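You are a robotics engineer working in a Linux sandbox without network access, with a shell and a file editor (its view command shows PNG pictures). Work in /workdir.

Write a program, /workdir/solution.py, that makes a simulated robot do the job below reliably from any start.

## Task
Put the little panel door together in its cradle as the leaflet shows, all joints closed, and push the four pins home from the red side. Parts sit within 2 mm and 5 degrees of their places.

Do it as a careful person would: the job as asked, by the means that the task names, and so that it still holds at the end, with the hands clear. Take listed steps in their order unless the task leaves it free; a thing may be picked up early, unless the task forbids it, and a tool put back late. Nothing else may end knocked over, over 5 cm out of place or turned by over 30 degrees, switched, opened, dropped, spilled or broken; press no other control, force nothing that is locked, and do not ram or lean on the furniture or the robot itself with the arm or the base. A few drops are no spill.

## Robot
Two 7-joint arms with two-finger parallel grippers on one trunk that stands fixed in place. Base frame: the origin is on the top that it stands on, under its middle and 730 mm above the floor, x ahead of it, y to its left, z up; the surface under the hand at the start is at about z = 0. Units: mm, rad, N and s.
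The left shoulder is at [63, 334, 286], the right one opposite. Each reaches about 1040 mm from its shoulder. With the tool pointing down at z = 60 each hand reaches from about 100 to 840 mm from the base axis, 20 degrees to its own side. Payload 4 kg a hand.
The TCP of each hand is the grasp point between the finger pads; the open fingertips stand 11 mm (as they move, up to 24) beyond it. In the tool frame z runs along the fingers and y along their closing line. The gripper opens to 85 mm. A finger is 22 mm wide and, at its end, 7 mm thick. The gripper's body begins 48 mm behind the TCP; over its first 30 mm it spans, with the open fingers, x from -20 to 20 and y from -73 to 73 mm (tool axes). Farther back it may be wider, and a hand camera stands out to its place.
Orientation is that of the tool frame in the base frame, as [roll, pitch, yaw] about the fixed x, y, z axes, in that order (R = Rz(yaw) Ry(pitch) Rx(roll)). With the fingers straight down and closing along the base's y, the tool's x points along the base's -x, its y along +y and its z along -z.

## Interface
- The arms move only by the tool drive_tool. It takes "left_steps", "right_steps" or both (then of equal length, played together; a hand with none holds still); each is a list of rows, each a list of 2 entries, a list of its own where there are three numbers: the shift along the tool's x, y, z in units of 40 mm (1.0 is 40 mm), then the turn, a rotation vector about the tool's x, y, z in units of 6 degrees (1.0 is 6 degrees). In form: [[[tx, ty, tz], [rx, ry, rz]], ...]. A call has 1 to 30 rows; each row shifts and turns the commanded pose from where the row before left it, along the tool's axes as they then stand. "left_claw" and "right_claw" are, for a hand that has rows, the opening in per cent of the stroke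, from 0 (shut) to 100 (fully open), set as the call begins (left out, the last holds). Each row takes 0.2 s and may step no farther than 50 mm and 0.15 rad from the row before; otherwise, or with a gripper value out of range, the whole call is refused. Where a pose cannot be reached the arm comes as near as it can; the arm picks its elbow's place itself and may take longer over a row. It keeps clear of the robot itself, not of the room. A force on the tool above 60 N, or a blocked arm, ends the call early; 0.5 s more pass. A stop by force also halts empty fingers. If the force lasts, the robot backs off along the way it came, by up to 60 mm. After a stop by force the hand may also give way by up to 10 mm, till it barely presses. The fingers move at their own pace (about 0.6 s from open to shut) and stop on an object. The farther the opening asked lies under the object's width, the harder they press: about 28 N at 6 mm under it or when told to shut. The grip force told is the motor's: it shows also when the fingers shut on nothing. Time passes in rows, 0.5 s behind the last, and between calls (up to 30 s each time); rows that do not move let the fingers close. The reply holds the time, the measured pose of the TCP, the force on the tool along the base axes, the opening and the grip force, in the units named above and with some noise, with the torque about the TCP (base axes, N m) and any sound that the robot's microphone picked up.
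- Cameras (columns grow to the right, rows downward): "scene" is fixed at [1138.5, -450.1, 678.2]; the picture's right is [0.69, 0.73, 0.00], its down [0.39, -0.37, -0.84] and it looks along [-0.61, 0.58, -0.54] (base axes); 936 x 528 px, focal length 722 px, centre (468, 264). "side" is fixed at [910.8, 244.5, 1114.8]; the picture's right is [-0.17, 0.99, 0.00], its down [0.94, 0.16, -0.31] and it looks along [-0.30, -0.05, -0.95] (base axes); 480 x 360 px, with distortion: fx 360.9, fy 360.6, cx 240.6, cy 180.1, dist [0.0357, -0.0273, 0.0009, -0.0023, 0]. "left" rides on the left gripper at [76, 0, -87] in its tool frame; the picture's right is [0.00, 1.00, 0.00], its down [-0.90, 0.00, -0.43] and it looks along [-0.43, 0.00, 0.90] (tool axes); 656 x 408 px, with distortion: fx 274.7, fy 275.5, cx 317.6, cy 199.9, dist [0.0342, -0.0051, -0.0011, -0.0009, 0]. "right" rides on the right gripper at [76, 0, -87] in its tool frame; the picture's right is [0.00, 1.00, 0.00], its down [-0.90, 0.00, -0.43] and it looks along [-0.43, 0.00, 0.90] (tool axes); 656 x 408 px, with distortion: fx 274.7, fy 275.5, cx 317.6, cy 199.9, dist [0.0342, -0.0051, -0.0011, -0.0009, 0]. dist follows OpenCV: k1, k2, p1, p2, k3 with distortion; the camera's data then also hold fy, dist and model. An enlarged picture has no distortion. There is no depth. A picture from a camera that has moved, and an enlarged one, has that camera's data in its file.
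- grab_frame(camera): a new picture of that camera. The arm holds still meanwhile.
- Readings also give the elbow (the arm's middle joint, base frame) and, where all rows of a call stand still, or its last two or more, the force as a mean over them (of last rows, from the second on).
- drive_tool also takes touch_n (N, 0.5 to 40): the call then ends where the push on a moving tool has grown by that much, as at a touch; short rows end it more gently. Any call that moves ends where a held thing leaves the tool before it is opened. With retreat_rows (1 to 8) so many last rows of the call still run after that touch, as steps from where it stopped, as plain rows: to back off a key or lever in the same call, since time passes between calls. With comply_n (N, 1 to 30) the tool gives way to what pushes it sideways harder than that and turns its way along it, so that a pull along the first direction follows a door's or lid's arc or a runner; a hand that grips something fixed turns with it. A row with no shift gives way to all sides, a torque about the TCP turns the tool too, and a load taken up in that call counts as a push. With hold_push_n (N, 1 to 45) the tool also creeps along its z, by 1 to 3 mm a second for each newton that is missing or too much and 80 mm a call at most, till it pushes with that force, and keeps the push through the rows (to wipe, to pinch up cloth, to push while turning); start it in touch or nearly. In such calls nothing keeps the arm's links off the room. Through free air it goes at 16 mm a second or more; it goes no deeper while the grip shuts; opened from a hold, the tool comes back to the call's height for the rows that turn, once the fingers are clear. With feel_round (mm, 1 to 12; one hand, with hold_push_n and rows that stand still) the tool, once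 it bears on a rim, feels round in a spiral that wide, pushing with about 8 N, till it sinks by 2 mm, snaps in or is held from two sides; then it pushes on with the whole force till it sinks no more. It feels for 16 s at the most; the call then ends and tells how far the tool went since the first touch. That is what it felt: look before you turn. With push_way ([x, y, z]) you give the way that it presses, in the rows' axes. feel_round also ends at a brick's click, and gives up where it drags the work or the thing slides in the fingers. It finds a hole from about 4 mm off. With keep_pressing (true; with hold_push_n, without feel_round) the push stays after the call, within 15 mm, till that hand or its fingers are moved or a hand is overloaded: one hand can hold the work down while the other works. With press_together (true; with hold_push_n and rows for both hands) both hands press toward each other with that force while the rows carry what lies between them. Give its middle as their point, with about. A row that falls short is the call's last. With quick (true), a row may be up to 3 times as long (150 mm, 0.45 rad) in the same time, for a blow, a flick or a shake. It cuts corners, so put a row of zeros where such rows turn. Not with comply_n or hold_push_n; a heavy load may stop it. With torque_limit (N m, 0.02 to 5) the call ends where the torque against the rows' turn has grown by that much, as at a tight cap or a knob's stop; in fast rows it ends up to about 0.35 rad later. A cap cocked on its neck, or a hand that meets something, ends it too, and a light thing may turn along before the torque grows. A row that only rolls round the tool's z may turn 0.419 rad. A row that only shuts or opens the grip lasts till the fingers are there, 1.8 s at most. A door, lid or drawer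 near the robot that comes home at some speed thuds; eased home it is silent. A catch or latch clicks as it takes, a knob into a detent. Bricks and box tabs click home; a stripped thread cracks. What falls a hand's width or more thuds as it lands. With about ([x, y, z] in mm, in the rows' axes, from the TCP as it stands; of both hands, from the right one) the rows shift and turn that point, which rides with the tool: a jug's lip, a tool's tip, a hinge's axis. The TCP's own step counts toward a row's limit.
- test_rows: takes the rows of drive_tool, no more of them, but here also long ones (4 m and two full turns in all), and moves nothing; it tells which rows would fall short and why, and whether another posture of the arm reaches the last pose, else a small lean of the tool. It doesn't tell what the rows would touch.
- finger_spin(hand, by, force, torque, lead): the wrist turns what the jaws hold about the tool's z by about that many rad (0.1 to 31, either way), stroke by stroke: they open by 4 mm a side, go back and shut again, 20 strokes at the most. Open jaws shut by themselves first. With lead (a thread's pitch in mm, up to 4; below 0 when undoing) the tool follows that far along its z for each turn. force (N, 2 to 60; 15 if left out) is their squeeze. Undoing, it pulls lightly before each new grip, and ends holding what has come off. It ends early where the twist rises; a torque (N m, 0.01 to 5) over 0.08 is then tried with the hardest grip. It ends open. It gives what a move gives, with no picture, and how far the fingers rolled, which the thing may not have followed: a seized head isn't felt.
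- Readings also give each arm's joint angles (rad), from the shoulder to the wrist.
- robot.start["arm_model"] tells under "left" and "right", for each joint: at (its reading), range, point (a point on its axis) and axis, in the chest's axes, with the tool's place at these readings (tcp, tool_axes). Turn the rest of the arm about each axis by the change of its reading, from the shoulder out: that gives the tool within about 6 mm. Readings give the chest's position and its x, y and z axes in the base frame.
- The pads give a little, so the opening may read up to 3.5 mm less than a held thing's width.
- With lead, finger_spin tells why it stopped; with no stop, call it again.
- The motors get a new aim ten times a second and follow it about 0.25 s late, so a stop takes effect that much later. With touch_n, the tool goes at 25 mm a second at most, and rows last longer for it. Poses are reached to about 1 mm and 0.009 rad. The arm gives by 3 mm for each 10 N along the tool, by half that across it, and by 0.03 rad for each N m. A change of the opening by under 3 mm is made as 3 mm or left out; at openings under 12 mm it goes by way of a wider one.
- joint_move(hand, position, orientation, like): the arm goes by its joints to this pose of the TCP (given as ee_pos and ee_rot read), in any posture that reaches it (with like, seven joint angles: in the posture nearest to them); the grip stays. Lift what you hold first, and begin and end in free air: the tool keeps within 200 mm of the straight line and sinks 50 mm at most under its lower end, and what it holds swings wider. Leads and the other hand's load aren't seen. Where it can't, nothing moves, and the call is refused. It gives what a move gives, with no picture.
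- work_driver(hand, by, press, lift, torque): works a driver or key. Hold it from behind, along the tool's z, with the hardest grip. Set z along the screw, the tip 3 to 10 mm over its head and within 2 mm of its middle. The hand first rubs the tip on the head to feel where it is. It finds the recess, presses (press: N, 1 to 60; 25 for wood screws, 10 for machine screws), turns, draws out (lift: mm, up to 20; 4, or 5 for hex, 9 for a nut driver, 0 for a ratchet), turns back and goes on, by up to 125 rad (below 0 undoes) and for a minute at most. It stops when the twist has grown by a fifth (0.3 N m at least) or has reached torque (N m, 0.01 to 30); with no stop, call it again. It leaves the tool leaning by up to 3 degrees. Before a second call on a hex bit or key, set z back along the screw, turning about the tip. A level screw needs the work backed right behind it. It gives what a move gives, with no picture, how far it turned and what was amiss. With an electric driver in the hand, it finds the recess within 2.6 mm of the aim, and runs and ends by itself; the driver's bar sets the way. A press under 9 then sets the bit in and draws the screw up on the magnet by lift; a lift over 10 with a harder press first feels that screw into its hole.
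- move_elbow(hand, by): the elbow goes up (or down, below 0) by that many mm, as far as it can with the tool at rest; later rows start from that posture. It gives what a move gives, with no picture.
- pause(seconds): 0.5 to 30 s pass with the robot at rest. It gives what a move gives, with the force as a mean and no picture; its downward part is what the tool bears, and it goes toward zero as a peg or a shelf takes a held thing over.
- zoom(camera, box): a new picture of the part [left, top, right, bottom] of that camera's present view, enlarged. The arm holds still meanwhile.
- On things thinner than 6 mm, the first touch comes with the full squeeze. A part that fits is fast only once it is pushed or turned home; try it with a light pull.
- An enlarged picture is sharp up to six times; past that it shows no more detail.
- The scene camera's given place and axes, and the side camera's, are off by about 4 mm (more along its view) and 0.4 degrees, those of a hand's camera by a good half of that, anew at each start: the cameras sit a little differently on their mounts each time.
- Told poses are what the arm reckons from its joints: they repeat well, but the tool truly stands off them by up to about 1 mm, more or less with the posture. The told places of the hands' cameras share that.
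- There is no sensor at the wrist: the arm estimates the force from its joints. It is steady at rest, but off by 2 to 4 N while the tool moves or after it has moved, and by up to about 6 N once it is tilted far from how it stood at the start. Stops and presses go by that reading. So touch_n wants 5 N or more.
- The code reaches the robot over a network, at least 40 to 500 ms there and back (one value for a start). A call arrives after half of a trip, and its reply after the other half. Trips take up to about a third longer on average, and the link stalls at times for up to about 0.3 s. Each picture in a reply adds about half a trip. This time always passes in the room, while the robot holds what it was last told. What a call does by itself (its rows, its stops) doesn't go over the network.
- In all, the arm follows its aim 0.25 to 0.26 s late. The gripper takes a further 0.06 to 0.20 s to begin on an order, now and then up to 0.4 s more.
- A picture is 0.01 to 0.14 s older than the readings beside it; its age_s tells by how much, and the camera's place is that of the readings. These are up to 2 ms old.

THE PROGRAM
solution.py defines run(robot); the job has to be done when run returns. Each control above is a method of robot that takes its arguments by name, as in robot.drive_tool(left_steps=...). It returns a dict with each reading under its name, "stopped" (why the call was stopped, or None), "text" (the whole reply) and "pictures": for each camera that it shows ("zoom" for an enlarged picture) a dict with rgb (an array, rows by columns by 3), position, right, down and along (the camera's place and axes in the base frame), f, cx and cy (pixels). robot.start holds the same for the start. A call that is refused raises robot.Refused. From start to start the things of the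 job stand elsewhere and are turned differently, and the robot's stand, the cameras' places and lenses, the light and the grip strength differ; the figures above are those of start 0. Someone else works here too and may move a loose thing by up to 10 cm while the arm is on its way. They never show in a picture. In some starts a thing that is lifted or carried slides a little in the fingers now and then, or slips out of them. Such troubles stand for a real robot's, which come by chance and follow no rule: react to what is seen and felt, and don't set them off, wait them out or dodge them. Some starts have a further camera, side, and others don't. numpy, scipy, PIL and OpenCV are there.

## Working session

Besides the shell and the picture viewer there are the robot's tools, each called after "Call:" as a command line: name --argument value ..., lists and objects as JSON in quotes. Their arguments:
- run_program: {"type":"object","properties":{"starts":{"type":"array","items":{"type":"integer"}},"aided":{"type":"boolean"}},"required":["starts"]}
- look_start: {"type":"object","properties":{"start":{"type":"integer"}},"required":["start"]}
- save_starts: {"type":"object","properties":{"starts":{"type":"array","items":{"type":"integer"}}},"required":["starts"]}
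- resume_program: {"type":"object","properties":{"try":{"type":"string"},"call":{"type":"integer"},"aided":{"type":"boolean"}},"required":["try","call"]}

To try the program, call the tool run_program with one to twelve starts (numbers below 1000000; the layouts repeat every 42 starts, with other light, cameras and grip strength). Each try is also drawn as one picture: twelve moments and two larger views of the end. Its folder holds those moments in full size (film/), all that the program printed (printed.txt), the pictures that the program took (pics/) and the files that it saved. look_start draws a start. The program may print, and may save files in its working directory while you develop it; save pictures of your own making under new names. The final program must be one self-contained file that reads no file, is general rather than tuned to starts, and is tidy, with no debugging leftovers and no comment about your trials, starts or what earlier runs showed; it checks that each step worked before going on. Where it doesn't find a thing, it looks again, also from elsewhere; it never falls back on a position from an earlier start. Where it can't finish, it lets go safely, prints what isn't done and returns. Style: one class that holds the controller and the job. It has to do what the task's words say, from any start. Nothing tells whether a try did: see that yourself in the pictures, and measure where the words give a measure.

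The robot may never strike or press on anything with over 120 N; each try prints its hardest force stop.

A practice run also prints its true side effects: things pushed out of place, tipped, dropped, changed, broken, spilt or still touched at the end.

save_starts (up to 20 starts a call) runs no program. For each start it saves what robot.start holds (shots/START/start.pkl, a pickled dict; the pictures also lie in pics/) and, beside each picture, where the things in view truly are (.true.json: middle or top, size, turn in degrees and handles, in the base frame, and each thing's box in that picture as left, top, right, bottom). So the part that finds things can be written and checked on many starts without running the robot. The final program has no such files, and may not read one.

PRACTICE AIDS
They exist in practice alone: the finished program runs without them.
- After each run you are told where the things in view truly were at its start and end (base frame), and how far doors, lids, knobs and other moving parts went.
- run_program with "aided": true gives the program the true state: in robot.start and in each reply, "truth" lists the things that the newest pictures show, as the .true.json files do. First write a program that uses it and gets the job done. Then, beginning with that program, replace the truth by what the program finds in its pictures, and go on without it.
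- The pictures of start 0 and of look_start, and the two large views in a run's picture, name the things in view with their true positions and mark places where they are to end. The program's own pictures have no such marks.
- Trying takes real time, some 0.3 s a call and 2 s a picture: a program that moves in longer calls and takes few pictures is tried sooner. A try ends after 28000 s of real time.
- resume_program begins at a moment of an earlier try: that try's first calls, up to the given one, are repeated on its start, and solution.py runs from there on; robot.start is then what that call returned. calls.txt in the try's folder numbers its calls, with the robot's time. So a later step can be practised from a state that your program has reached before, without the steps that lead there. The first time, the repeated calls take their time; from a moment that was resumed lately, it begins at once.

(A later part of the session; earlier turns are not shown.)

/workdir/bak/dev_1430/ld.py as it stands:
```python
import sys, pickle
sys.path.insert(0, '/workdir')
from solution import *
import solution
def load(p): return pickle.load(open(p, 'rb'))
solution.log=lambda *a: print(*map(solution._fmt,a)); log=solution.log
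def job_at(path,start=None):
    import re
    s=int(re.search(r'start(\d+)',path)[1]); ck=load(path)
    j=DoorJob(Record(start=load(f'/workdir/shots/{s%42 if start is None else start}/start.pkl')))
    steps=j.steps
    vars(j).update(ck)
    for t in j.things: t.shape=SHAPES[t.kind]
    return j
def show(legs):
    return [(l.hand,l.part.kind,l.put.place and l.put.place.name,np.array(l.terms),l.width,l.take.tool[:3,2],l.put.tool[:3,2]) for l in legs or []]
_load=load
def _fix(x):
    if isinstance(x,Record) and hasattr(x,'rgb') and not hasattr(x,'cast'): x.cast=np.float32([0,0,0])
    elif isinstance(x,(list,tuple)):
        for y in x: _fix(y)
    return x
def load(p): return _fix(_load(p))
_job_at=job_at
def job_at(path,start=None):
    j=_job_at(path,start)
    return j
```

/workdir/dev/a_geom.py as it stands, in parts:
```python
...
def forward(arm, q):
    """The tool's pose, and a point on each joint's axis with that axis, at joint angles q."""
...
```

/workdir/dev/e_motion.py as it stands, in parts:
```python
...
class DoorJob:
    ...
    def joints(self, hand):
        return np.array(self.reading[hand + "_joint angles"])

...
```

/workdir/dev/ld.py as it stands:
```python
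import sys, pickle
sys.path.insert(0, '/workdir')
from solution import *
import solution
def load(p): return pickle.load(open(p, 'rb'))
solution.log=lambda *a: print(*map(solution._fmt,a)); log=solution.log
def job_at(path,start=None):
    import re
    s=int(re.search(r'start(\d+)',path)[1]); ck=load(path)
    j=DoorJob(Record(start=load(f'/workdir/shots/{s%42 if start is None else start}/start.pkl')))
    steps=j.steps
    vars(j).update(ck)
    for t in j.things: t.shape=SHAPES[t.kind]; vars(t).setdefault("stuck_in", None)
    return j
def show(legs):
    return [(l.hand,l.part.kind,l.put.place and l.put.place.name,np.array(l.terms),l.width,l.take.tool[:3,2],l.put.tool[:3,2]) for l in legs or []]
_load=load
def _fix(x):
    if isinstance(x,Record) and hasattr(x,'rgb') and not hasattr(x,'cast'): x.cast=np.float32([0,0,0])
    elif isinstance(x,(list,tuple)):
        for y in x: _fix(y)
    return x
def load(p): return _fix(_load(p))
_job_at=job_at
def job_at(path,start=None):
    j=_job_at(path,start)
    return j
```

```bash
cd /workdir; cat dev/g_plan.py; sed -n '/^def hand_boxes/,/^ROOM/p' dev/b_shapes.py; grep -n -A14 "^ROOM" dev/b_shapes.py | head -40
```

```text
    # ------------------------------------------------------------ planning

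    def placed_parts(self):
        return [place.part for step in self.steps for place in step if place.part]

    def loose_parts(self):
        return [t for t in self.things if t.kind in GRASPS and not among(t, self.placed_parts())]

    def stop_at(self, place):
        """A place in the door as the end of a leg: the bottom stile's goes by the cradle, the others by that stile."""
        first = self.steps[0][0]
        door = self.cradle.T if place is first or not first.part else first.part.T @ inverse(first.T)
        return stop_on(door @ place.T, door[:3, :3] @ place.out * (place.depth + HOVER), place=place)

    def blockers(self, place):
        """The loose parts that lie in the place or in the way into it."""
        stop = self.stop_at(place)
        way = placed(shifted(stop.T, np.linspace(0, 0.7, 3)[:, None] * stop.out), SHAPES[place.kind].boxes)
        return [part for part in self.loose_parts() if not self.in_hand(part) and clearance(way, boxes_of([part])).min() < -1.5]

    def access(self, hand, part, stop, other=None, crowd=NO_BOXES):
        """For each grasp, the best tool pose to take the part at this stop or to leave it there, and its cost.

        The part comes or goes along the vector stop.out; the open hand comes or goes along its own axis.
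        Given the access at the leg's other end, only the grasps that are best there are weighed.
        """
        table = other.table if other else GRASPS[part.kind]
        costs = other.total if other else table.cost
        wanted = np.argsort(costs)[:min(150 if other and not stop.place else len(costs), np.isfinite(costs).sum())]
        fixed = np.concatenate([self.obstacles(hand, part), crowd])
        poses = (stop.T @ np.array(part.shape.same))[None] @ table.G[wanted, None]
        wrist = poses[..., :3, 3] - self.arms[hand].hand * poses[..., :3, 2]
        possible = (wrist[..., 2] > 50) & (poses[..., 2, 2] < (0.6 if stop.aloft else 0.1))
        possible &= np.linalg.norm(wrist - self.arms[hand].shoulder, axis=-1) < self.arms[hand].upper + self.arms[hand].fore
        cost, posture = np.full(poses.shape[:2], np.inf), np.zeros(poses.shape[:2] + (7,))
        for width in np.unique(table.width[wanted]):
            i, j = np.nonzero(possible & (table.width[wanted] == width)[:, None])
            shut, wide = hand_boxes(width), hand_boxes(width + 7)
            room = np.full(len(i), 12.0)
            for boxes, back, share, slack in ((wide[[0, 6]], 0, 0, 0), (wide, 0, 0, 0), (shut, 0, 0, 0), (wide, 30, 0, 1),
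                                              (wide, 65, 0, 2), (wide, BACK, 0, 12), (shut, 0, 0.3, 0),
                                              (shut, 0, 0.65, 1), (shut, 0, 1, 2)):
                if len(i):
                    tool = shifted(poses[i, j] @ pose(p=-back * Z), share * stop.out)
                    room = np.minimum(room, clearance(placed(tool, boxes), fixed, 12 + slack) - slack)
                    i, j, room = (a[room > self.least_room] for a in (i, j, room))
            if len(i):
                at, drawn_back = poses[i, j], pose(p=-BACK * (table is not PRESSES) * Z)
                posture[i, j], cost[i, j] = self.reach(hand, np.stack([at, at @ drawn_back, shifted(at, stop.out)], 1), fixed)
                cost[i, j] += 4 * np.exp((0.8 - room) / 1.5) + 0.1 * (12 - room) + self.blindness(hand, stop, at)
                for tool in self.failed[hand]:
                    cost[i, j] += 4 * (np.linalg.norm(apply(at, [0 * Z, -60 * Z, 60 * X]) - apply(tool, [0 * Z, -60 * Z, 60 * X]),
                                                      axis=-1).max(-1) < 25)
        best = (np.arange(len(wanted)), cost.argmin(1))
        found = Record(hand=hand, stop=stop, table=table, cost=np.full(len(costs), np.inf), tool=np.zeros((len(costs), 4, 4)),
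                       q=np.zeros((len(costs), 7)))
        found.cost[wanted], found.tool[wanted], found.q[wanted] = cost[best], poses[best], posture[best]
        found.total = table.cost + found.cost
        return found

    def blindness(self, hand, stop, tools):
        """The cost of tool poses from which the camera cannot see the part's leading end go in."""
        if not stop.place:
            return 0.0
        if stop.place.kind in ("stile", "panel"):
            return 1.5 * (1 + tools[:, 2, 2])
        tip = apply(stop.T, (0, 0, -PIN_END if stop.place.kind == "pin" else -RAIL_END))
        p = apply(inverse(tools @ self.mount[hand]), [tip, tip - 30 * unit(stop.out)])
        off = np.abs(np.arctan2(p[..., 1], p[..., 2]) + 5 * DEG) / DEG
        return np.clip((off[:, 0] - 22) / 10, 0, 3) + np.clip((off[:, 1] - 32) / 4, 0, 6)

    @np.errstate(invalid="ignore")
    def leg(self, part, take, put):
        """The best grasp for one hand's move of the part from one stop to the next."""
        k = (take.total + put.cost).argmin()
        ends = [Record(**vars(end.stop), tool=end.tool[k], q=end.q[k]) for end in (take, put)]
        return Record(part=part, hand=take.hand, cost=take.total[k] + put.cost[k], take=ends[0], put=ends[1],
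                      width=take.table.width[k], terms=(take.total[k] - take.cost[k], take.cost[k], put.cost[k]))

    def stop_of(self, part):
        """Where the part lies, with the way along which it lifts clear of what is round it."""
        if part.stuck_in:
            return stop_on(part.T, self.stop_at(part.stuck_in).out)
        fixed = self.screens(part)
        upright = max((s * part.T[:3, k] for k in range(3) for s in (1, -1)), key=lambda axis: axis[2])
        ways = [upright if part.kind == "panel" else Z] + [unit(Z + lean * turn(k * np.pi / 4 * Z) @ X)
                                                           for lean in (0.3, 0.8) for k in range(8)]
        here, rise = clearance(boxes_of([part]), fixed), np.arange(4, 200, 6.0)
        options = []
        for way in ways:
            gaps = clearance(placed(shifted(part.T, rise[:, None] * way), part.shape.boxes), fixed)
            end = next(iter(np.nonzero((gaps > 15) & (rise > 50))[0]), len(rise) - 1)
            options.append((max(min(here, 0) - gaps[:end + 1].min() - 1, 0), rise[end] * way))
        snag, out = min(options, key=lambda option: option[0])
        tall = np.ptp(part.shape.corners @ part.T[2, :3]) > 90
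        return stop_on(part.T, out + tall * SAG * Z, snag=snag)

    def takes(self, part):
        """Each hand's access to the part where it lies."""
        stop = self.stop_of(part)
        return [self.access(hand, part, stop) for hand in HANDS]

    def rests(self, part, tipped=False, others=0):
        """For each way to lay the part on a board or its rack, the roomiest stop, or so many other free ones."""
        form, length, rng = part.shape, X if part.kind == "stile" else Z, np.random.default_rng(0)
        for at in PANEL_STANDS if part.kind == "panel" and not (tipped or others) else ():
            T = self.boards[1].T @ pose(p=at) @ PANEL_IN_STAND
            if clearance(placed(T, form.boxes), self.screens(part, self.boards[1])) > 0:
                yield stop_on(T, 75 * Z)
        levels = (0,) if part.kind == "pin" or tipped else (0, 1)
        for board, level, (up, tip), yaw in product(self.boards, levels, RESTS_ON[part.kind], np.arange(12) * 30 * DEG):
            R, under = turn(yaw * Z) @ frame(up, length).T, board.shape.boxes[level]
            slack = under[3, :2] - 12 - 15 * tipped - 0.45 * form.radius * np.abs(R @ length)[:2]
            if slack.min() < 0 or bool(tip) != tipped:
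                continue
            spots = list(product(*(np.linspace(-s, s, 1 + int(s / 10)) for s in slack), [under[3, 2]]))
            poses = board.T @ pose(R, under[:3, 3] + spots - (form.corners @ R[2]).min() * Z)
            around = np.concatenate([self.screens(part, board), boxes_of([board])[level + 1:]])
            room = clearance(placed(poses, form.boxes), around, 60)
            free = np.nonzero(room > 10)[0]
            best = free[np.argsort(0.04 * np.linalg.norm(poses[free, :3, 3], axis=1) - room[free])]
            edge = pose(p=(-18 * np.sign(tip), -9, 0))
            for i in rng.permutation(best[1:])[:others] if others else best[:1]:
                yield stop_on(poses[i] @ edge @ pose(turn(tip * DEG * Z)) @ inverse(edge), 55 * Z, after=poses[i])

    def meetings(self, part):
        """Stops in the air where one hand can pass a stile to the other."""
        for ahead, yaw, roll in product((480, 600), np.arange(6) * 30 * DEG, np.arange(8) * 45 * DEG):
            if part.kind == "stile":
                yield stop_on(pose(turn(yaw * Z) @ turn(roll * X), (ahead, 0, 370)), Z, aloft=True)

    def detours(self, part, takes, puts, stops):
        """Plans in two legs by way of one of the stops."""
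        for stop in stops:
            lying = stop_on(stop.after, stop.out, aloft=stop.aloft)
            seconds = [self.leg(part, self.access(put.hand, part, lying, put), put) for put in puts]
            for second, take in product(sorted(seconds, key=lambda leg: leg.cost)[:2], takes):
                if np.isfinite(second.cost) and not (stop.aloft and take.hand == second.hand):
                    crowd = NO_BOXES
                    if stop.aloft:
                        crowd = grown(np.concatenate([
                            placed(second.take.tool @ pose(p=-np.arange(0, BACK + 1, 50)[:, None] * Z),
                                   hand_boxes(second.width + 45)).reshape(-1, 4, 4),
                            link_boxes(self.arms[second.hand], second.take.q)]), 15)
                    yield [self.leg(part, take, self.access(take.hand, part, stop, take, crowd)), second]

    def present_hold(self, hand):
        """The access to a part that the hand holds already."""
        hold, free = self.held[hand], np.zeros(1)
        return Record(hand=hand, stop=stop_on(hold.part.T, Z), cost=free, total=free,
                      tool=self.tool(hand)[None], q=self.joints(hand)[None],
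                      table=Record(G=inverse(hold.in_tool)[None], width=np.array([hold.width]), cost=free))

    def plan(self, places):
        """The cheapest legs that bring a part to one of the places, or None."""
        def cost(legs):
            on_cradle = clearance(boxes_of([legs[0].part]), boxes_of([self.cradle])) < 3
            return sum(leg.cost + 2 for leg in legs) + 3 * legs[0].take.snag - 6 * on_cradle

        def stops_for(part):
            return [self.stop_at(place) for place in places
                    if place.kind == part.kind and all(other is part for other in self.blockers(place))]

        for self.least_room in ROOMS:
            takes = [(self.held[hand].part, [self.present_hold(hand)]) for hand in HANDS if self.held[hand]]
            takes = takes or [(part, self.takes(part)) for part in self.loose_parts() if stops_for(part)]
            plans = [[self.leg(part, take, self.access(take.hand, part, stop, take))] for part, options in takes
                     for take, stop in product(options, stops_for(part))]
            for limit, ways, *more in ((11, self.rests), (30, self.meetings), (22, self.rests, True),
                                       (30, self.rests, False, 4), (30, self.rests, True, 4)):
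                for part, options in takes:
                    options = [take for take in options if np.isfinite(take.cost).any()]
                    if options and min(map(cost, plans), default=np.inf) > limit:
                        puts = [self.access(hand, part, stop) for hand, stop in product(HANDS, stops_for(part))]
                        plans += self.detours(part, options, puts, ways(part, *more))
            if np.isfinite(min(map(cost, plans), default=np.inf)):
                return min(plans, key=cost)
        return None

    def plan_aside(self, part, takes):
        """The cheapest leg that lays the part on a board, as a list of one, or None."""
        legs = [self.leg(part, take, self.access(take.hand, part, stop, take))
                for take, stop in product(takes, self.rests(part))]
        legs = [leg for leg in legs if np.isfinite(leg.cost)]
        return sorted(legs, key=lambda leg: leg.cost + apart(leg.put.T, part.T)[0] / 100)[:1]
def hand_boxes(opening):
    return np.concatenate([finger_boxes(opening), HAND_BODY])


def link_boxes(arm, q):
    """Boxes round the forearm and the outer half of the upper arm."""
    _, points, axes = forward(arm, q)
    ends = points[..., 2:4, :], points[..., [3, 5], :]
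    way = unit(ends[1] - ends[0])
    return bar(ends[0] - 45 * way, ends[1] + 45 * way, axes[..., 3:4, :], 54, 54)


# ---------------------------------------------------------------- the things of the job

def block(x, y, z):
    return np.array(list(product(span(x), span(y), span(z))), float)


def mirrored(points, axis):
    return [points, points * (1 - 2 * axis)]


def circle(centre, radius, normal, corners=10):
    u = np.roll(normal, 1)
    angle = np.arange(corners)[:, None] * 2 * np.pi / corners
    return np.array(centre) + radius * (np.cos(angle) * u + np.sin(angle) * np.cross(normal, u))


def patch(x, y, z):
    return block(x, y, (z, z))[[0, 2, 6, 4]]


def planes_of(pieces):
    """The face planes of convex pieces, padded to one length."""
    planes = [np.unique(np.round(ConvexHull(points).equations, 6) + 0.0, axis=0) for points in pieces]
    most = max(map(len, planes))
    return np.array([np.r_[p, np.tile([0, 0, 0, -1.0], (most - len(p), 1))] for p in planes])


def inside(planes, points):
    return ((planes[..., :3] @ points.T + planes[..., 3:]).max(1) < 1e-4).any(0)


def edges_of(points, planes):
    on = np.abs(points @ planes[:, :3].T + planes[:, 3]) < 1e-3
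    for i, j in zip(*np.nonzero(np.triu(on.T.astype(int) @ on, 1) > 1)):
        ends = points[on[:, i] & on[:, j]]
        along = ends @ np.cross(planes[i, :3], planes[j, :3])
        if np.ptp(along) > 1e-3:
            yield ends[along.argmin()], ends[along.argmax()], planes[i, :3], planes[j, :3]


def face_spots(pieces, planes, count):
    """Points spread evenly over the outer faces, as rows of place, normal and the piece's number."""
    rng = np.random.default_rng(0)
    hulls = [ConvexHull(points) for points in pieces]
    corners = np.concatenate([hull.points[hull.simplices] for hull in hulls])
    tags = np.concatenate([np.c_[hull.equations[:, :3], np.full(len(hull.simplices), i)]
                           for i, hull in enumerate(hulls)])
    area = np.linalg.norm(np.cross(corners[:, 1] - corners[:, 0], corners[:, 2] - corners[:, 0]), axis=1)
    chosen = rng.choice(len(area), 5 * count, p=area / area.sum())
    points = np.einsum("nk,nkc->nc", rng.dirichlet((1.5, 1.5, 1.5), len(chosen)), corners[chosen])
    free = ~np.any([inside(planes, points + reach * tags[chosen, :3]) for reach in (0.5, 7)], axis=0)
    return np.c_[points, tags[chosen]][free][:count]


def shape(pieces, colours, boxes, marks=(), same=(), step=7.0, smooth=False):
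    """A thing's model: convex pieces with their colours, outlines marked on them, and coarse boxes.

    same lists the turns, in half turns, that leave the thing as it was.
    """
    planes = planes_of(pieces)
    edges = [edge for points, own in zip(pieces, planes) for edge in edges_of(points, own)]
    edges += [(a, b, normal, normal) for line, normal in marks for a, b in zip(line, np.roll(line, 1, 0))]
    samples = []
    for a, b, n1, n2 in edges:
        length = np.linalg.norm(b - a)
        count = max(1, round(length / np.clip(length / 5, step / 2, step)))
        points = a + (np.arange(count)[:, None] + 0.5) / count * (b - a)
        filled = np.ones(count)
        if n1 is not n2:
            u, v = 0.1 * np.linalg.pinv(np.array([n1, n2])).T
            filled = np.sum([inside(planes, points + s * u + t * v) for s, t in product((-1, 1), repeat=2)], 0)
        samples += [np.r_[p, unit(b - a), n1, n2, length / count, f == 1] for p, f in zip(points, filled) if f % 2]
    samples, spots = np.array(samples), face_spots(pieces, planes, 150)
    colours = np.array(colours + colours[-1:] * (len(pieces) - len(colours)))
    corners = np.concatenate(pieces)
    return Record(planes=planes, points=samples[:, :3], along=samples[:, 3:6], span=samples[:, 12],
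                  normals=samples[:, 6:12].reshape(-1, 2, 3), convex=samples[:, 13] > 0, smooth=smooth,
                  spots=spots[:, :3], spot_normals=spots[:, 3:6], spot_colours=colours[spots[:, 6].astype(int)],
                  boxes=np.array(boxes), radius=np.linalg.norm(corners, axis=1).max(), corners=corners,
                  same=[pose()] + [pose(turn(np.pi * axis)) for axis in same])


OAK, BEECH, GREY, RED, WALNUT, PAPER, PLAIN = range(7)
BASE_TOP, BOARD_TOP = 40.0, 9.0
MORTISE_PITCH, RAIL_BODY, RAIL_END = 117.0, 59.0, 83.0
PIN_END, PIN_NECK, PIN_HEAD = 26.0, -2.0, 12 * Z


def cradle_shape():
    def fence(sign, top):
        return np.r_[block(85, (sign * 9.35, sign * 23.35), (40, top - 3)),
                     block(85, (sign * 12.3, sign * 23.35), (top, top))]
    stop = np.r_[block((135.6, 149.7), 20, (40, 51)), block((138.6, 149.7), 20, (54, 54))]
    return shape([block(150, 70, (0, 40)), fence(1, 64), fence(-1, 54), *mirrored(stop, X)], [BEECH],
                 [box(150, 70, (0, 40)), box(85, (9.4, 23.4), (40, 64)), box(85, (-23.4, -9.4), (40, 54)),
                  box((135.6, 150), 20, (40, 54)), box((-150, -135.6), 20, (40, 54))],
                 marks=[(patch(130, (-65, -45), 40), Z)], step=10)


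def stile_shape():
    pieces = [block(135, 9, (-18, -10)), *mirrored(block(135, (3.05, 9), (-10, 18)), Y),
              *mirrored(block((127, 135), 3.05, (-10, 18)), X), *mirrored(block((10.1, 107), 3.05, (-10, 10.3)), X)]
    holes = [(circle((x * MORTISE_PITCH, 9 * y, 6), 4.1, y * Y), y * Y) for x, y in product((-1, 1), repeat=2)]
    return shape(pieces, [OAK], [box(135, 9, 18)], marks=holes, same=[Z], step=9)


def rail_shape(end):
    tenon = np.r_[block(9.85, 2.8, (RAIL_BODY, RAIL_END - 3)), block(7.5, 1.8, (RAIL_END, RAIL_END))]
    pieces = [*mirrored(block(18, (3.05, 9), RAIL_BODY), Y), block((-18 if end else -10, 10), 3.05, RAIL_BODY),
              *mirrored(tenon, Z)]
    holes = [(circle((0, 2.8 * y, 71 * z), 4.4, y * Y), y * Y) for y, z in product((-1, 1), repeat=2)]
    return shape(pieces, [OAK], [box(18, 9, RAIL_BODY), box(9.9, 2.8, RAIL_END)], marks=holes if end else (),
                 same=[X] if end else [X, Y, Z], step=7)


def panel_shape():
    pieces = [np.r_[block(47.5, 2.6, 62.5), block(45.6, 1.3, 66.5)],
              np.r_[block(36.5, 2.6, 55.5), block(24.6, 6.9, 43.6)]]
    return shape(pieces, [WALNUT], [box(47.5, 2.6, 66.5), box(31, 7, 50)], same=[X, Y, Z], step=8)


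def pin_shape():
    def lathe(*profile):
        return np.concatenate([circle((0, 0, z), r, Z, 20) for z, r in profile])
    head = lathe((PIN_NECK, 7.1), (PIN_NECK + 0.5, 7.55), (PIN_END - 1.2, 7.55), (PIN_END, 6.5))
    shaft = lathe((-PIN_END, 1.9), (-19.5, 3.8), (PIN_NECK, 3.8))
    return shape([head, shaft], [RED, PLAIN], [box(7, 7, (PIN_NECK, PIN_END)), box(3.5, 3.5, (-PIN_END, PIN_NECK))],
                 same=[k / 12 * Z for k in range(1, 24)], step=4, smooth=True)


PANEL_STANDS, PANEL_IN_STAND = ((40, -5, 0), (-40, -100, 0)), pose(p=78.5 * Z)


def rail_board_shape():
    pieces = [block(125, 155, (0, 9)), block(110, (81, 109), (9, 35))]
    boxes = [box(125, 155, (0, 9)), box(110, (81, 109), (9, 35))]
    for at in PANEL_STANDS:
        pieces += [p + at for p in [block(55, 14, (9, 21)), *mirrored(block((40, 55), 14, (21, 49)), X)]]
        boxes += list(placed(pose(p=at), np.array([box(55, 14, (9, 21)), box((40, 55), 14, (21, 49)),
                                                   box((-55, -40), 14, (21, 49))])))
    slots = [(patch((x - 10.3, x + 10.3), (91.7, 98.3), 35), Z) for x in (-80, 0, 80)]
    return shape(pieces, [GREY, BEECH], boxes, marks=slots, step=12)


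def stile_board_shape():
    holes = [(circle((-75, y, 35), 3.8, Z, 8), Z) for y in (-105, -35, 35, 105)]
    return shape([block(125, 155, (0, 9)), block((-88, -62), 125, (9, 35))], [GREY, BEECH],
                 [box(125, 155, (0, 9)), box((-88, -62), 125, (9, 35))], marks=holes, step=12)


def leaflet_shape():
    foot, top = np.array((0, -96, 1)), np.array((0, 55, 263))
    sheet = pose(frame(np.cross(X, top - foot), top - foot), foot)
    cells = [(apply(sheet, patch((x, x + 102), (y, y + 133), 0.5)), sheet[:3, 2])
             for x, y in ((-204, 6), (0, 6), (-102, 139), (102, 139), (102, 6))]
    return shape([apply(sheet, block(210, (0, 302), 0.5))], [PAPER],
                 [bar(foot, top, Y, 210, 3), box(210, 96, (0, 2)), box(140, (20, 96), (0, 200))], marks=cells, step=16)


SHAPES = {"cradle": cradle_shape(), "stile": stile_shape(), "end rail": rail_shape(True),
          "centre rail": rail_shape(False), "panel": panel_shape(), "pin": pin_shape(),
          "rail board": rail_board_shape(), "stile board": stile_board_shape(), "leaflet": leaflet_shape()}


def thing(kind, T):
    return Record(kind=kind, shape=SHAPES[kind], T=T, stuck_in=None)


def family(kind):
    return kind.split()[-1]


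def boxes_of(things):
    return np.concatenate([placed(t.T, t.shape.boxes) for t in things] + [NO_BOXES])
95:ROOM = np.array([box(3000, 3000, (-200, 0)), box(75, 75, (0, 140)), box((-150, 35), 45, (140, 900)),
96-                 box((5, 115), (275, 385), (0, 350)), box((5, 115), (-385, -275), (0, 350))])
97-
98-
99-def wall(start, way, distance, height=2000):
100-    """A box over all that lies farther than distance from start, that way."""
101-    return bar(start + distance * way, start + (distance + 500) * way, Z, 2000, height)
102-
103-
104-def hand_boxes(opening):
105-    return np.concatenate([finger_boxes(opening), HAND_BODY])
106-
107-
108-def link_boxes(arm, q):
109-    """Boxes round the forearm and the outer half of the upper arm."""
```

```bash
cd /workdir; grep -nE "^(27[0-9]|28[0-9]|29[0-5]) " runs/037_start98/log.txt | cut -c1-330; sed -n '275,290p' runs/037_start98/calls.txt | cut -c1-330
```

```text
160:274   board [0.0 0.0 0.0][0.0 0.0 0.0] (0.71 942.07)
161:274 found centre rail [696.2 536.9 17.9] 0.79 589.71 0.80
162:274 identify centre rail [696.2 536.9 17.9] [-0.0 1.0 0.1] 0.00 0
163:276 identify end rail [696.5 536.6 17.6] [-0.0 1.0 0.1] 0.49 1
164:279 identify end rail [696.2 536.4 17.9] [-0.0 1.0 0.1] 1.32 2
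165:279 PLAN second end rail () -1.50 554.50
166:279 CHECKPOINT second end rail 554.50
167:279 PLAN second end rail ((left second end rail [0.1 3.1 1.1] 36.00 [-0.1 0.9 -0.4] [0.5 0.0 -0.9])) 0.80 554.50
168:281 STOPPED joint_move stopped (left hand): the arm was blocked (upper arm on something outside); the commanded pose is now the measured one
169:281 FAILED end rail
170:281 CHECKPOINT second end rail 565.10
171:281 PLAN second end rail ((left second end rail [2.0 3.4 1.1] 36.00 [-0.1 0.9 -0.4] [0.5 0.0 -0.9])) 0.80 565.10
172:282 POSTURE left 0.17 [0.2 1.5 -0.5 0.6 1.5 1.9 -2.2] [0.2 1.4 -0.3 0.7 1.4 1.8 -2.2] time: 566.5 left_ee_pos: [712.0, 417.2, 95.4] left_ee_rot: [-3.138, -1.174, 1.601] left_ft_force: [3.2, 2.0, 2.0] left_ft_torque: [-0.04, 0.08, 0.14] left_opening: 85.2 left_finger_force: 0.2 left_joi
173:282 STOPPED joint_move stopped (left hand): the arm was blocked (upper arm on something outside); the commanded pose is now the measured one
174:282 FAILED end rail
175:282 CHECKPOINT second end rail 566.50
176:282 PLAN second end rail ((left second end rail [0.1 7.1 1.1] 36.00 [-0.1 0.9 -0.4] [0.5 0.0 -0.9])) 0.80 566.50
177:283 STOPPED joint_move stopped (left hand): the arm was blocked (upper arm on something outside); the commanded pose is now the measured one
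178:283 FAILED end rail
179:283 CHECKPOINT second end rail 568.40
180:283 PLAN second end rail ((left None [0.1 0.7 0.7] 36.00 [-0.0 0.1 -1.0] [0.0 0.0 -1.0]) (left second end rail [0.0 1.3 1.0] 36.00 [0.9 -0.0 -0.5] [0.5 0.0 -0.9])) 0.80 568.40
181:287 hover end rail [-0.2 -0.3 -0.1][-0.1 -0.3 -0.1] 0.85 130.61 0.83
182:289     advance True 0.51 [0.7 -0.8 0.2] 59.20
183:290 hover end rail [-0.1 0.0 -0.1][0.1 -0.3 -0.0] 0.87 130.46 0.83
184:294     advance True 0.52 [1.1 0.3 0.3] 59.20
185:295 closed [0.5 0.1 0.2][-0.1 -0.1 -0.1] 36.00 [3.5 -1.0 -0.1]
275 546.2 s zoom
276 553.3 s joint_move
277 554.5 s joint_move
278 554.5 s zoom
279 556.9 s joint_move
280 565.1 s joint_move
281 566.5 s joint_move
282 568.4 s joint_move
283 580.0 s joint_move
284 582.9 s joint_move
285 584.2 s drive_tool
286 584.2 s zoom
287 585.2 s drive_tool
288 588.2 s drive_tool
289 588.2 s zoom
290 589.0 s drive_tool
```

```bash
cd /workdir; ls runs/037_start98 | grep -vE "pkl|jpg"; ls runs/037_start98/film; ls runs/037_start98/pics | head; cat > /tmp/c98.py <<'E'
exec(open('/workdir/dev/ld.py').read())
j=job_at('/workdir/runs/037_start98/ck_281.pkl')
for t in j.things: print(t.kind,t.T[:3,3].round(), t.T[:3,0].round(2))
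arm=j.arms['left']; q=j.joints('left'); print(q)
T,p,a=forward(arm,q); print(p.round()); print(T[:3,3])
print(j.unknown_height)
for k in (282,283):
    j=job_at('/workdir/runs/037_start98/ck_%d.pkl'%k);q=j.joints('left'); print(q); print(forward(arm,q)[1].round())
E
python3 /tmp/c98.py; sed -n 60,170p dev/a_geom.py
```

```text
calls.txt
film
film.png
log.txt
pics
printed.txt
solution.py
00_0s.png
01_48s.png
02_90s.png
03_134s.png
04_200s.png
05_279s.png
06_390s.png
07_553s.png
08_759s.png
09_889s.png
10_1041s.png
11_1204s.png
000_left.json
000_left.png
000_right.json
000_right.png
000_scene.json
000_scene.png
000_side.json
000_side.png
006_zoom.json
006_zoom.png
cradle [510. 281.  -1.] [-0.  1. -0.]
leaflet [259. 246.   1.] [-0.03  1.    0.  ]
rail board [550. 647.   0.] [-0.15  0.99  0.  ]
stile board [567. -36.   1.] [0.03 1.   0.  ]
stile [602. 107.   9.] [-1.    0.03 -0.  ]
stile [510. 281.  57.] [-0.  1. -0.]
pin [ 438. -151.   17.] [-0.44  0.9   0.05]
pin [717.  18.  17.] [-0.23 -0.97 -0.1 ]
pin [643. -63.  17.] [ 0.06 -1.   -0.07]
pin [ 632. -145.   15.] [ 0.1   0.99 -0.12]
panel [549. 687.  78.] [-0.15  0.99 -0.  ]
panel [655. 622.  78.] [-0.15  0.99 -0.  ]
end rail [510. 164. 134.] [-0.  1. -0.]
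centre rail [510. 281. 134.] [-0.  1. -0.]
end rail [696. 536.  18.] [-1.   -0.05  0.03]
[ 0.2   1.38 -0.19  0.71  1.24  1.7  -2.18]
[[ 60. 330. 158.]
 [ 61. 335. 286.]
 [265. 300. 325.]
 [466. 253. 366.]
 [636. 185. 265.]
 [723. 154. 214.]
 [714. 308. 149.]]
[706.92 439.4   94.11]
45.0
[ 0.2   1.41 -0.35  0.67  1.38  1.77 -2.19]
[[ 60. 330. 158.]
 [ 61. 335. 286.]
 [266. 301. 319.]
 [468. 255. 354.]
 [636. 171. 263.]
 [722. 132. 215.]
 [716. 286. 150.]]
[ 0.19  1.38 -0.33  0.69  1.37  1.76 -2.19]
[[ 60. 330. 158.]
 [ 61. 335. 286.]
 [265. 303. 325.]
 [467. 259. 367.]
 [635. 177. 275.]
 [721. 138. 228.]
 [717. 292. 162.]]
    return pose(T[..., :3, :3], T[..., :3, 3] + v)


def frame(z, y):
    """The rotation with this z axis and with its y axis as near to y as it can be."""
    z = unit(z)
    x = unit(np.cross(y, z))
    return np.stack(np.broadcast_arrays(x, np.cross(z, x), z), -1)


def between(A, B, share):
    """The poses at these shares of the straight way from A to B."""
    share = np.asarray(share, float)[..., None]
    R = A[:3, :3] @ turn(share * turn_of(A[:3, :3].T @ B[:3, :3]))
    return pose(R, A[:3, 3] + share * (B[:3, 3] - A[:3, 3]))


def apart(A, B):
    """The distance and the angle between two poses."""
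    return np.linalg.norm(A[:3, 3] - B[:3, 3]), np.linalg.norm(turn_of(A[:3, :3].T @ B[:3, :3]))


def wrap(angle):
    return (angle + np.pi) % (2 * np.pi) - np.pi


def pointing_down(yaw):
    """The tool's orientation with the fingers straight down and the camera looking toward yaw."""
    return axis_turn(Z, yaw) @ np.diag([-1.0, 1, -1])


def among(item, items):
    return any(item is other for other in items)


# ---------------------------------------------------------------- arm kinematics

def axis_turn(axis, angle):
    K = np.cross(np.eye(3), axis)
    angle = np.asarray(angle, float)[..., None, None]
    return np.eye(3) + np.sin(angle) * K + (1 - np.cos(angle)) * (K @ K)


def arm_from_model(model, chest):
    """The arm's axes with all joints at zero, in the base frame."""
    points, axes = np.array(model["point"], float), unit(model["axis"])
    tool = pose(np.array(model["tool_axes"]).T, model["tcp"])
    for i, angle in enumerate(model["at"]):
        R = axis_turn(axes[i], -angle)
        back = pose(R, points[i] - R @ points[i])
        points[i + 1:], axes[i + 1:], tool = apply(back, points[i + 1:]), axes[i + 1:] @ R.T, back @ tool
    points, axes, tool = apply(chest, points), axes @ chest[:3, :3].T, chest @ tool
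    tool[:3, :3] = Rotation.from_matrix(tool[:3, :3]).as_matrix()
    return Record(points=points, axes=axes, tool=tool, limits=np.array(model["range"], float),
                  signs=np.sign(axes[:, 1] + axes[:, 2]), shoulder=np.r_[points[0, :2], points[1, 2]],
                  upper=points[3, 2] - points[1, 2], fore=points[5, 2] - points[3, 2],
                  hand=tool[2, 3] - points[5, 2])


def forward(arm, q):
    """The tool's pose, and a point on each joint's axis with that axis, at joint angles q."""
    q = np.asarray(q, float)
    T = pose(p=np.zeros(q.shape[:-1] + (3,)))
    points, axes = [], []
    for i in range(7):
        points.append(T[..., :3, :3] @ arm.points[i] + T[..., :3, 3])
        axes.append(T[..., :3, :3] @ arm.axes[i])
        R = axis_turn(arm.axes[i], q[..., i])
        T = T @ pose(R, arm.points[i] - R @ arm.points[i])
    return T @ arm.tool, np.stack(points, -2), np.stack(axes, -2)


def postures(arm, T, swivel):
    """Joint angles that bring the tool about to T, the elbow swung from its highest place by swivel.

    Returns them with the room that is left to the nearest joint limit, below 0 if out of reach.
    """
    swivel = np.asarray(swivel, float)[..., None]
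    line = T[..., :3, 3] - arm.hand * T[..., :3, 2] - arm.shoulder
    reach = np.linalg.norm(line, axis=-1, keepdims=True)
    way = line / reach
    lean = np.clip((reach ** 2 + arm.upper ** 2 - arm.fore ** 2) / (2 * reach * arm.upper), -1, 1)
    side = unit(np.cross(Z, way))
    out = np.cos(swivel) * np.cross(way, side) + np.sin(swivel) * side
    upper = lean * way + np.sqrt(1 - lean ** 2) * out
    fore = unit(line - arm.upper * upper)
    heading = np.arctan2(upper[..., 1], upper[..., 0])
    flip = np.where(np.abs(wrap(heading - np.arctan2(way[..., 1], way[..., 0]))) > np.pi / 2, -1, 1)
    a1, a2 = wrap(heading + (flip < 0) * np.pi), flip * np.arccos(np.clip(upper[..., 2], -1, 1))
    R = axis_turn(Z, a1) @ axis_turn(Y, a2)
    v = (fore[..., None, :] @ R)[..., 0, :]
    a3, a4 = np.arctan2(v[..., 1], v[..., 0]), np.arccos(np.clip(v[..., 2], -1, 1))
    W = np.swapaxes(R @ axis_turn(Z, a3) @ axis_turn(Y, a4), -1, -2) @ T[..., :3, :3] @ arm.tool[:3, :3].T
    flip = np.where(W[..., 0, 2] < -0.5 * np.abs(W[..., 1, 2]), -1, 1)
    a5 = np.arctan2(flip * W[..., 1, 2], flip * W[..., 0, 2])
    a6 = flip * np.arccos(np.clip(W[..., 2, 2], -1, 1))
    a7 = np.arctan2(flip * W[..., 2, 1], -flip * W[..., 2, 0])
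    q = np.stack(np.broadcast_arrays(a1, a2, a3, a4, a5, a6, a7), -1) * arm.signs
    room = np.minimum(q - arm.limits[:, 0], arm.limits[:, 1] - q).min(-1)
    return q, np.minimum(room, (arm.upper + arm.fore - reach[..., 0]) / 50)


def track(arm, q, T, rounds=4):
    """The joint angles nearest to q that put the tool at T."""
    q = np.array(q, float)
    for _ in range(rounds):
        now, points, axes = forward(arm, q)
        J = np.r_[np.cross(axes, now[:3, 3] - points).T / 300, axes.T]
        error = np.r_[(T[:3, 3] - now[:3, 3]) / 300, turn_of(T[:3, :3] @ now[:3, :3].T)]
        q += J.T @ np.linalg.solve(J @ J.T + 1e-4 * np.eye(6), error)
    return q
```

```bash
cd /workdir; ls shots | wc -l; cat > /tmp/lf.py <<'E'
exec(open('/workdir/dev/ld.py').read())
import json,glob
for s in range(42):
    fs=glob.glob(f'/workdir/shots/{s}/pics/*scene*.true.json')+glob.glob(f'/workdir/shots/{s}/pics/*.true.json')
    if not fs: continue
    for f in fs:
        d=json.load(open(f)); d=d if isinstance(d,list) else d.get('things',d)
        L=[t for t in d if 'leaflet' in t['name']]
        if L: print(s,{k:v for k,v in L[0].items() if k in('centre','top','yaw','turn','size')}); break
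E
python3 /tmp/lf.py | head -50; cat dev/f_survey.py
```

```text
28
0 {'centre': [257.0, 215.0, 133.0], 'size': [420.0, 193.0, 265.0], 'yaw': 94.0}
1 {'centre': [262.0, 191.0, 133.0], 'size': [420.0, 193.0, 265.0], 'yaw': 89.0}
2 {'centre': [236.0, 230.0, 133.0], 'size': [420.0, 193.0, 265.0], 'yaw': 43.0}
3 {'centre': [261.0, 194.0, 133.0], 'size': [420.0, 193.0, 265.0], 'yaw': 91.0}
4 {'centre': [253.0, 267.0, 133.0], 'size': [420.0, 193.0, 265.0], 'yaw': 89.0}
6 {'centre': [253.0, 213.0, 133.0], 'size': [420.0, 193.0, 265.0], 'yaw': 91.0}
7 {'centre': [252.0, 209.0, 133.0], 'size': [420.0, 193.0, 265.0], 'yaw': 93.0}
8 {'centre': [326.0, 319.0, 133.0], 'size': [420.0, 193.0, 265.0], 'yaw': 48.0}
9 {'centre': [271.0, 215.0, 133.0], 'size': [420.0, 193.0, 265.0], 'yaw': 90.0}
10 {'centre': [261.0, 235.0, 133.0], 'size': [420.0, 193.0, 265.0], 'yaw': 92.0}
11 {'centre': [263.0, 177.0, 133.0], 'size': [420.0, 193.0, 265.0], 'yaw': 90.0}
12 {'centre': [294.0, 270.0, 133.0], 'size': [420.0, 193.0, 265.0], 'yaw': 47.0}
13 {'centre': [254.0, 221.0, 133.0], 'size': [420.0, 193.0, 265.0], 'yaw': 85.0}
14 {'centre': [260.0, 246.0, 133.0], 'size': [420.0, 193.0, 265.0], 'yaw': 91.0}
15 {'centre': [260.0, 196.0, 133.0], 'size': [420.0, 193.0, 265.0], 'yaw': 90.0}
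16 {'centre': [262.0, 117.0, 133.0], 'size': [420.0, 193.0, 265.0], 'yaw': 90.0}
17 {'centre': [284.0, 227.0, 133.0], 'size': [420.0, 193.0, 265.0], 'yaw': 90.0}
19 {'centre': [253.0, 174.0, 133.0], 'size': [420.0, 193.0, 265.0], 'yaw': 93.0}
20 {'centre': [262.0, 165.0, 133.0], 'size': [420.0, 193.0, 265.0], 'yaw': 89.0}
21 {'centre': [270.0, 229.0, 133.0], 'size': [420.0, 193.0, 265.0], 'yaw': 88.0}
23 {'centre': [261.0, 221.0, 133.0], 'size': [420.0, 193.0, 265.0], 'yaw': 89.0}
24 {'centre': [256.0, 175.0, 133.0], 'size': [420.0, 193.0, 265.0], 'yaw': 87.0}
25 {'centre': [268.0, 160.0, 133.0], 'size': [420.0, 193.0, 265.0], 'yaw': 90.0}
26 {'centre': [263.0, 110.0, 133.0], 'size': [420.0, 193.0, 265.0], 'yaw': 84.0}
27 {'centre': [256.0, 236.0, 133.0], 'size': [420.0, 193.0, 265.0], 'yaw': 88.0}

    def looks_round(self, hand, centre, radius, distance, lean, headings):
        """Pictures of a place from these compass headings, each leaning that many degrees off the vertical."""
        ways = [turn(h * DEG * Z) @ (np.sin(lean * DEG), 0, np.cos(lean * DEG)) for h in headings]
        return [view for view in (self.look(hand, centre, radius, distance, way) for way in ways) if view]

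    def screens(self, *leave_out):
        return boxes_of([t for t in self.things if not among(t, leave_out)])

    def nearer_hand(self, point):
        return min(HANDS, key=lambda hand: np.linalg.norm(point - self.arms[hand].shoulder))

    def use(self, hand):
        """Gets the other hand out of this one's way."""
        self.park(other_hand(hand))

    # ------------------------------------------------------------ the survey

    def find_landmarks(self):
        """Finds the cradle, the two boards and the leaflet in wide pictures."""
        rounds = [("left", (560, 480), (540, 180), (380, 250)), ("right", (520, -110), (290, -170)),
                  ("left", (700, 300), (450, 650), (450, 0)), ("right", (450, 60), (600, -300), (200, -350))]
        found, views = {}, {hand: [] for hand in HANDS}
        for number, (hand, *spots) in enumerate(rounds):
            self.use(hand)
            views[hand] += [v for v in (self.look(hand, np.r_[spot, 0], 900, 500) for spot in spots) if v]
            for kind in LANDMARK_EDGES:
                if kind not in found and (kind != "stile board" or number and "rail board" in found):
                    best = find_standing(kind, views[hand], list(found.values()))
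                    log(kind, hand, vars(best).get("share"), best.score)
                    if best.score > 5 - number / 2 and best.share > 0.45:
                        found[kind] = best
            if len(found) == len(LANDMARK_EDGES):
                return found
        raise Stuck("cannot find the " + " or the ".join(set(LANDMARK_EDGES) - set(found)))

    def align_camera(self, hand, mark):
        """Finds how the camera truly sits on the hand, from pictures of a landmark at three rolls of the wrist."""
        poses = pose(pointing_down(np.arange(12) * 30 * DEG), mark.T[:3, 3] + 270 * Z)
        rolls, views = postures(self.arms[hand], poses, 0)[0][:, 6], []
        for roll in np.array([2.3, 0.2, -1.9]) * np.sign(self.joints(hand)[6]):
            if self.travel_to_any(hand, poses, 3 * np.abs(rolls - roll)):
                views.append(self.shoot(hand, mark.T[:3, 3] + 30 * Z, 170))
        if len(views) < 3:
            views += self.looks_round(hand, mark.T[:3, 3] + 30 * Z, 170, 330, 25, (90, 180, 270))
        options = [thing(mark.kind, mark.T @ pose(turn(angle * Z))) for angle in (0, np.pi)]
        for option in options:
            option.fix = calibrate(option, views, self.screens(mark))
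            for view in views:
                view.T = view.told @ option.fix
            option.share = edge_support([option], views, self.screens(mark))[0]
        best = max(options, key=lambda option: option.share)
        log("calibrated", hand, [o.share for o in options], best.fix[:3, 3])
        mark.T, self.mount_fix[hand] = best.T, best.fix
        for view in views:
            view.T = view.told @ best.fix
        return views

    def inspect(self, hand, part, views):
        """Looks at a stile or rail till it is clear what it is and where its groove lies; tells whether that is news."""
        grooved, plain = part.T[:3, 2 if part.kind == "stile" else 0], part.T[:3, 1]
        side = unit((grooved if abs(grooved[2]) < 0.75 else plain) * (1, 1, 0))
        side *= np.sign(side @ (self.arms[hand].shoulder - part.T[:3, 3]))
        ways = [sign * side + slant * np.cross(Z, side) + rise * Z
                for rise, slant in ((1.1, 0.3), (1.4, -0.8), (1.4, 0.9)) for sign in (1, -1)]
        views = list(views) if part.kind == "stile" else []
        while True:
            best, lead = identify(part, views, self.screens(part))
            log("identify", best.kind, best.T[:3, 3], best.T[:3, 2], lead, len(views))
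            if lead > 1.2 and len(views) > 1 or not ways:
                break
            view = self.look(hand, part.T[:3, 3], part.shape.radius + 20, 230, ways.pop(0))
            if view:
                views.append(view)
                fit([part], views, self.screens(part), loose(part, 1.5, 1.5))
        return lead > 0.3 and revise(part, best)

    def missing(self):
        """How many of each family of parts are still to be found."""
        lack = Counter(family(place.kind) for step in self.steps for place in step)
        return lack - Counter(family(t.kind) for t in self.things)

    def nearest_board(self, T):
        return min(self.boards, key=lambda board: apart(board.T, T)[0])

    def in_hand(self, part):
        return any(hold and hold.part is part for hold in self.held.values())

    def forget(self, part):
        self.things = [t for t in self.things if t is not part or self.in_hand(part)]

    def follow(self, board, views):
        """Keeps track of a board that may have been shifted, and of the parts on it."""
        seen, screens = thing(board.kind, board.T), self.screens(board)
        group = [board] + [part for part in self.loose_parts() if not self.in_hand(part)
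                           and (np.abs(apply(inverse(board.T), part.T[:3, 3])) < board.shape.boxes[0, 3, :3])[:2].all()]
        share, amount = edge_support([board], views, screens)
        if share < 0.55 and amount > 60 and refit([seen], views, screens, NUDGED, 0.6) < DOUBTFUL and amount > 150:
            seen = find_standing(board.kind, views, [t for t in self.things if not among(t, group)])
            log("board found", vars(seen).get("T"), seen.score)
            if seen.score < 4 or apart(seen.T, board.T)[0] > 160:
                return
        log("  board", step_to(board.T, seen.T), edge_support([seen], views, screens))
        nudge(group, step_to(board.T, seen.T))

    def update(self, hand, views, centre, families):
        """Forgets the loose parts that the views show to be gone, and finds missing ones of these families."""
        self.follow(self.nearest_board(pose(p=centre)), views)
        for part in [part for part in self.loose_parts() if np.linalg.norm(part.T[:3, 3] - centre) < 220]:
            seen, screens = thing(part.kind, part.T), self.screens(part)
            if refit([seen], views, screens, [loose(part, 2, 2)]) < 0.3 and edge_support([part], views, screens)[1] > 40:
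                log("gone", part.kind, part.T[:3, 3])
                self.forget(part)
                families = [*families, family(part.kind)]
        before = len(self.things)
        for name in ("panel", "stile", "rail", "pin"):
            if name == "panel" and name in families and self.missing()[name]:
                self.things += find_panels(self.boards[1], views, self.things)
            lack = self.missing()[name] * (name in families)
            if lack and name == "pin":
                self.things += find_pins(lack, views, self.things, centre)
            elif lack:
                self.things += find_wooden("end rail" if name == "rail" else name, lack, views, self.things, centre, 450)
        self.unknown_height = LYING
        for part in self.things[before:]:
            log("found", part.kind, part.T[:3, 3], part.share, part.amount, part.colour)
            if family(part.kind) in ("stile", "rail"):
                self.inspect(hand, part, views)

    def search(self, near, families, most=20, views=None):
        """Looks for missing parts round near and then further afield."""
        start, end = (board.T[:3, 3] for board in self.boards)
        side = 190 * unit(np.cross(Z, end - start))
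        spots = [start + along * (end - start) + across * side
                 for along, across in product(np.linspace(-0.25, 1.25, 6), (-1, 0, 1))]
        near = near * (1, 1, 0)
        spots = sorted((s for s in spots if np.linalg.norm(s - near) > 90), key=lambda s: np.linalg.norm(s - near))
        views = views or {hand: [] for hand in HANDS}
        for spot in [near, *spots][:most]:
            if not set(families) & set(self.missing()):
                break
            hand, self.unknown_height = self.nearer_hand(spot), UPRIGHT
            log("search", hand, spot, self.missing())
            self.use(hand)
            if self.opening(hand) < 80:
                self.set_opening(hand, 85)
            more = self.looks_round(hand, spot + 15 * Z, 190, 340, 25, range(30, 360, 72 if spot is near else 120))
            views[hand] = (views[hand] + more)[-9:]
            keep("search", (views[hand], [(t.kind, t.T) for t in self.things], spot))
            self.update(hand, views[hand], spot, families)

    def fence_in(self, leaflet):
        """Keeps the arms off the wall behind the leaflet, and off whatever lies beyond the two boards."""
        start, end = (board.T[:3, 3] for board in self.boards)
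        along, back = unit(end - start), leaflet.T[:3, 1]
        axes = np.array([back, np.cross(Z, along), *(board.T[:3, k] for board in self.boards for k in (0, 1))])
        back = unit(np.round(0.7 * axes @ back) @ axes * (1, 1, 0))
        self.walls = np.array([wall(leaflet.T[:3, 3], back, 310), wall(start, -along, 400, TALLEST),
                               wall(end, along, 400, TALLEST)])

    def survey(self):
        """Finds everything that the job needs."""
        for hand in HANDS:
            self.move(hand, shifted(self.tool(hand), max(0, 340 - self.tool(hand)[2, 3]) * Z))
        marks = self.find_landmarks()
        self.things, self.cradle = list(marks.values()), marks["cradle"]
        self.boards = marks["stile board"], marks["rail board"]
        self.fence_in(marks["leaflet"])
        for hand, mark, board, families in (("right", self.boards[0], self.boards[0], ("stile", "pin")),
                                            ("left", self.cradle, self.boards[1], ("panel", "rail"))):
            self.unknown_height = UPRIGHT
            self.use(hand)
            self.align_camera(hand, mark)
            views = self.looks_round(hand, board.T[:3, 3] + 15 * Z, 265, 410, 23, range(0, 360, 60))
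            fit([board], views, self.screens(board), STANDING)
            refit([marks["leaflet"]], views, self.screens(marks["leaflet"]), [STANDING])
            keep("board", (views, [(t.kind, t.T) for t in self.things]))
            self.update(hand, views, board.T[:3, 3], families)
            self.search(board.T[:3, 3], families, 5, {hand: views, other_hand(hand): []})

    def find_door(self, hand):
        """Finds the cradle anew, with all that stands in it."""
        door, middle = [self.cradle, *self.placed_parts()], self.cradle.T[:3, 3]
        self.move(hand, shifted(self.tool(hand), 90 * Z))
        self.unknown_height = TALLEST
        views = self.looks_round(hand, middle, 330, 520, 18, (0, 120, 240)) + [self.overview(middle, 330)]
        self.unknown_height = LYING
        found = find_standing("cradle", views, [t for t in self.things if not among(t, door)])
        log("door found", vars(found).get("T"), found.score, vars(found).get("share"))
        if found.score < 4:
            raise Stuck("cannot find the cradle again")
        nudge(door, step_to(self.cradle.T, found.T))
```

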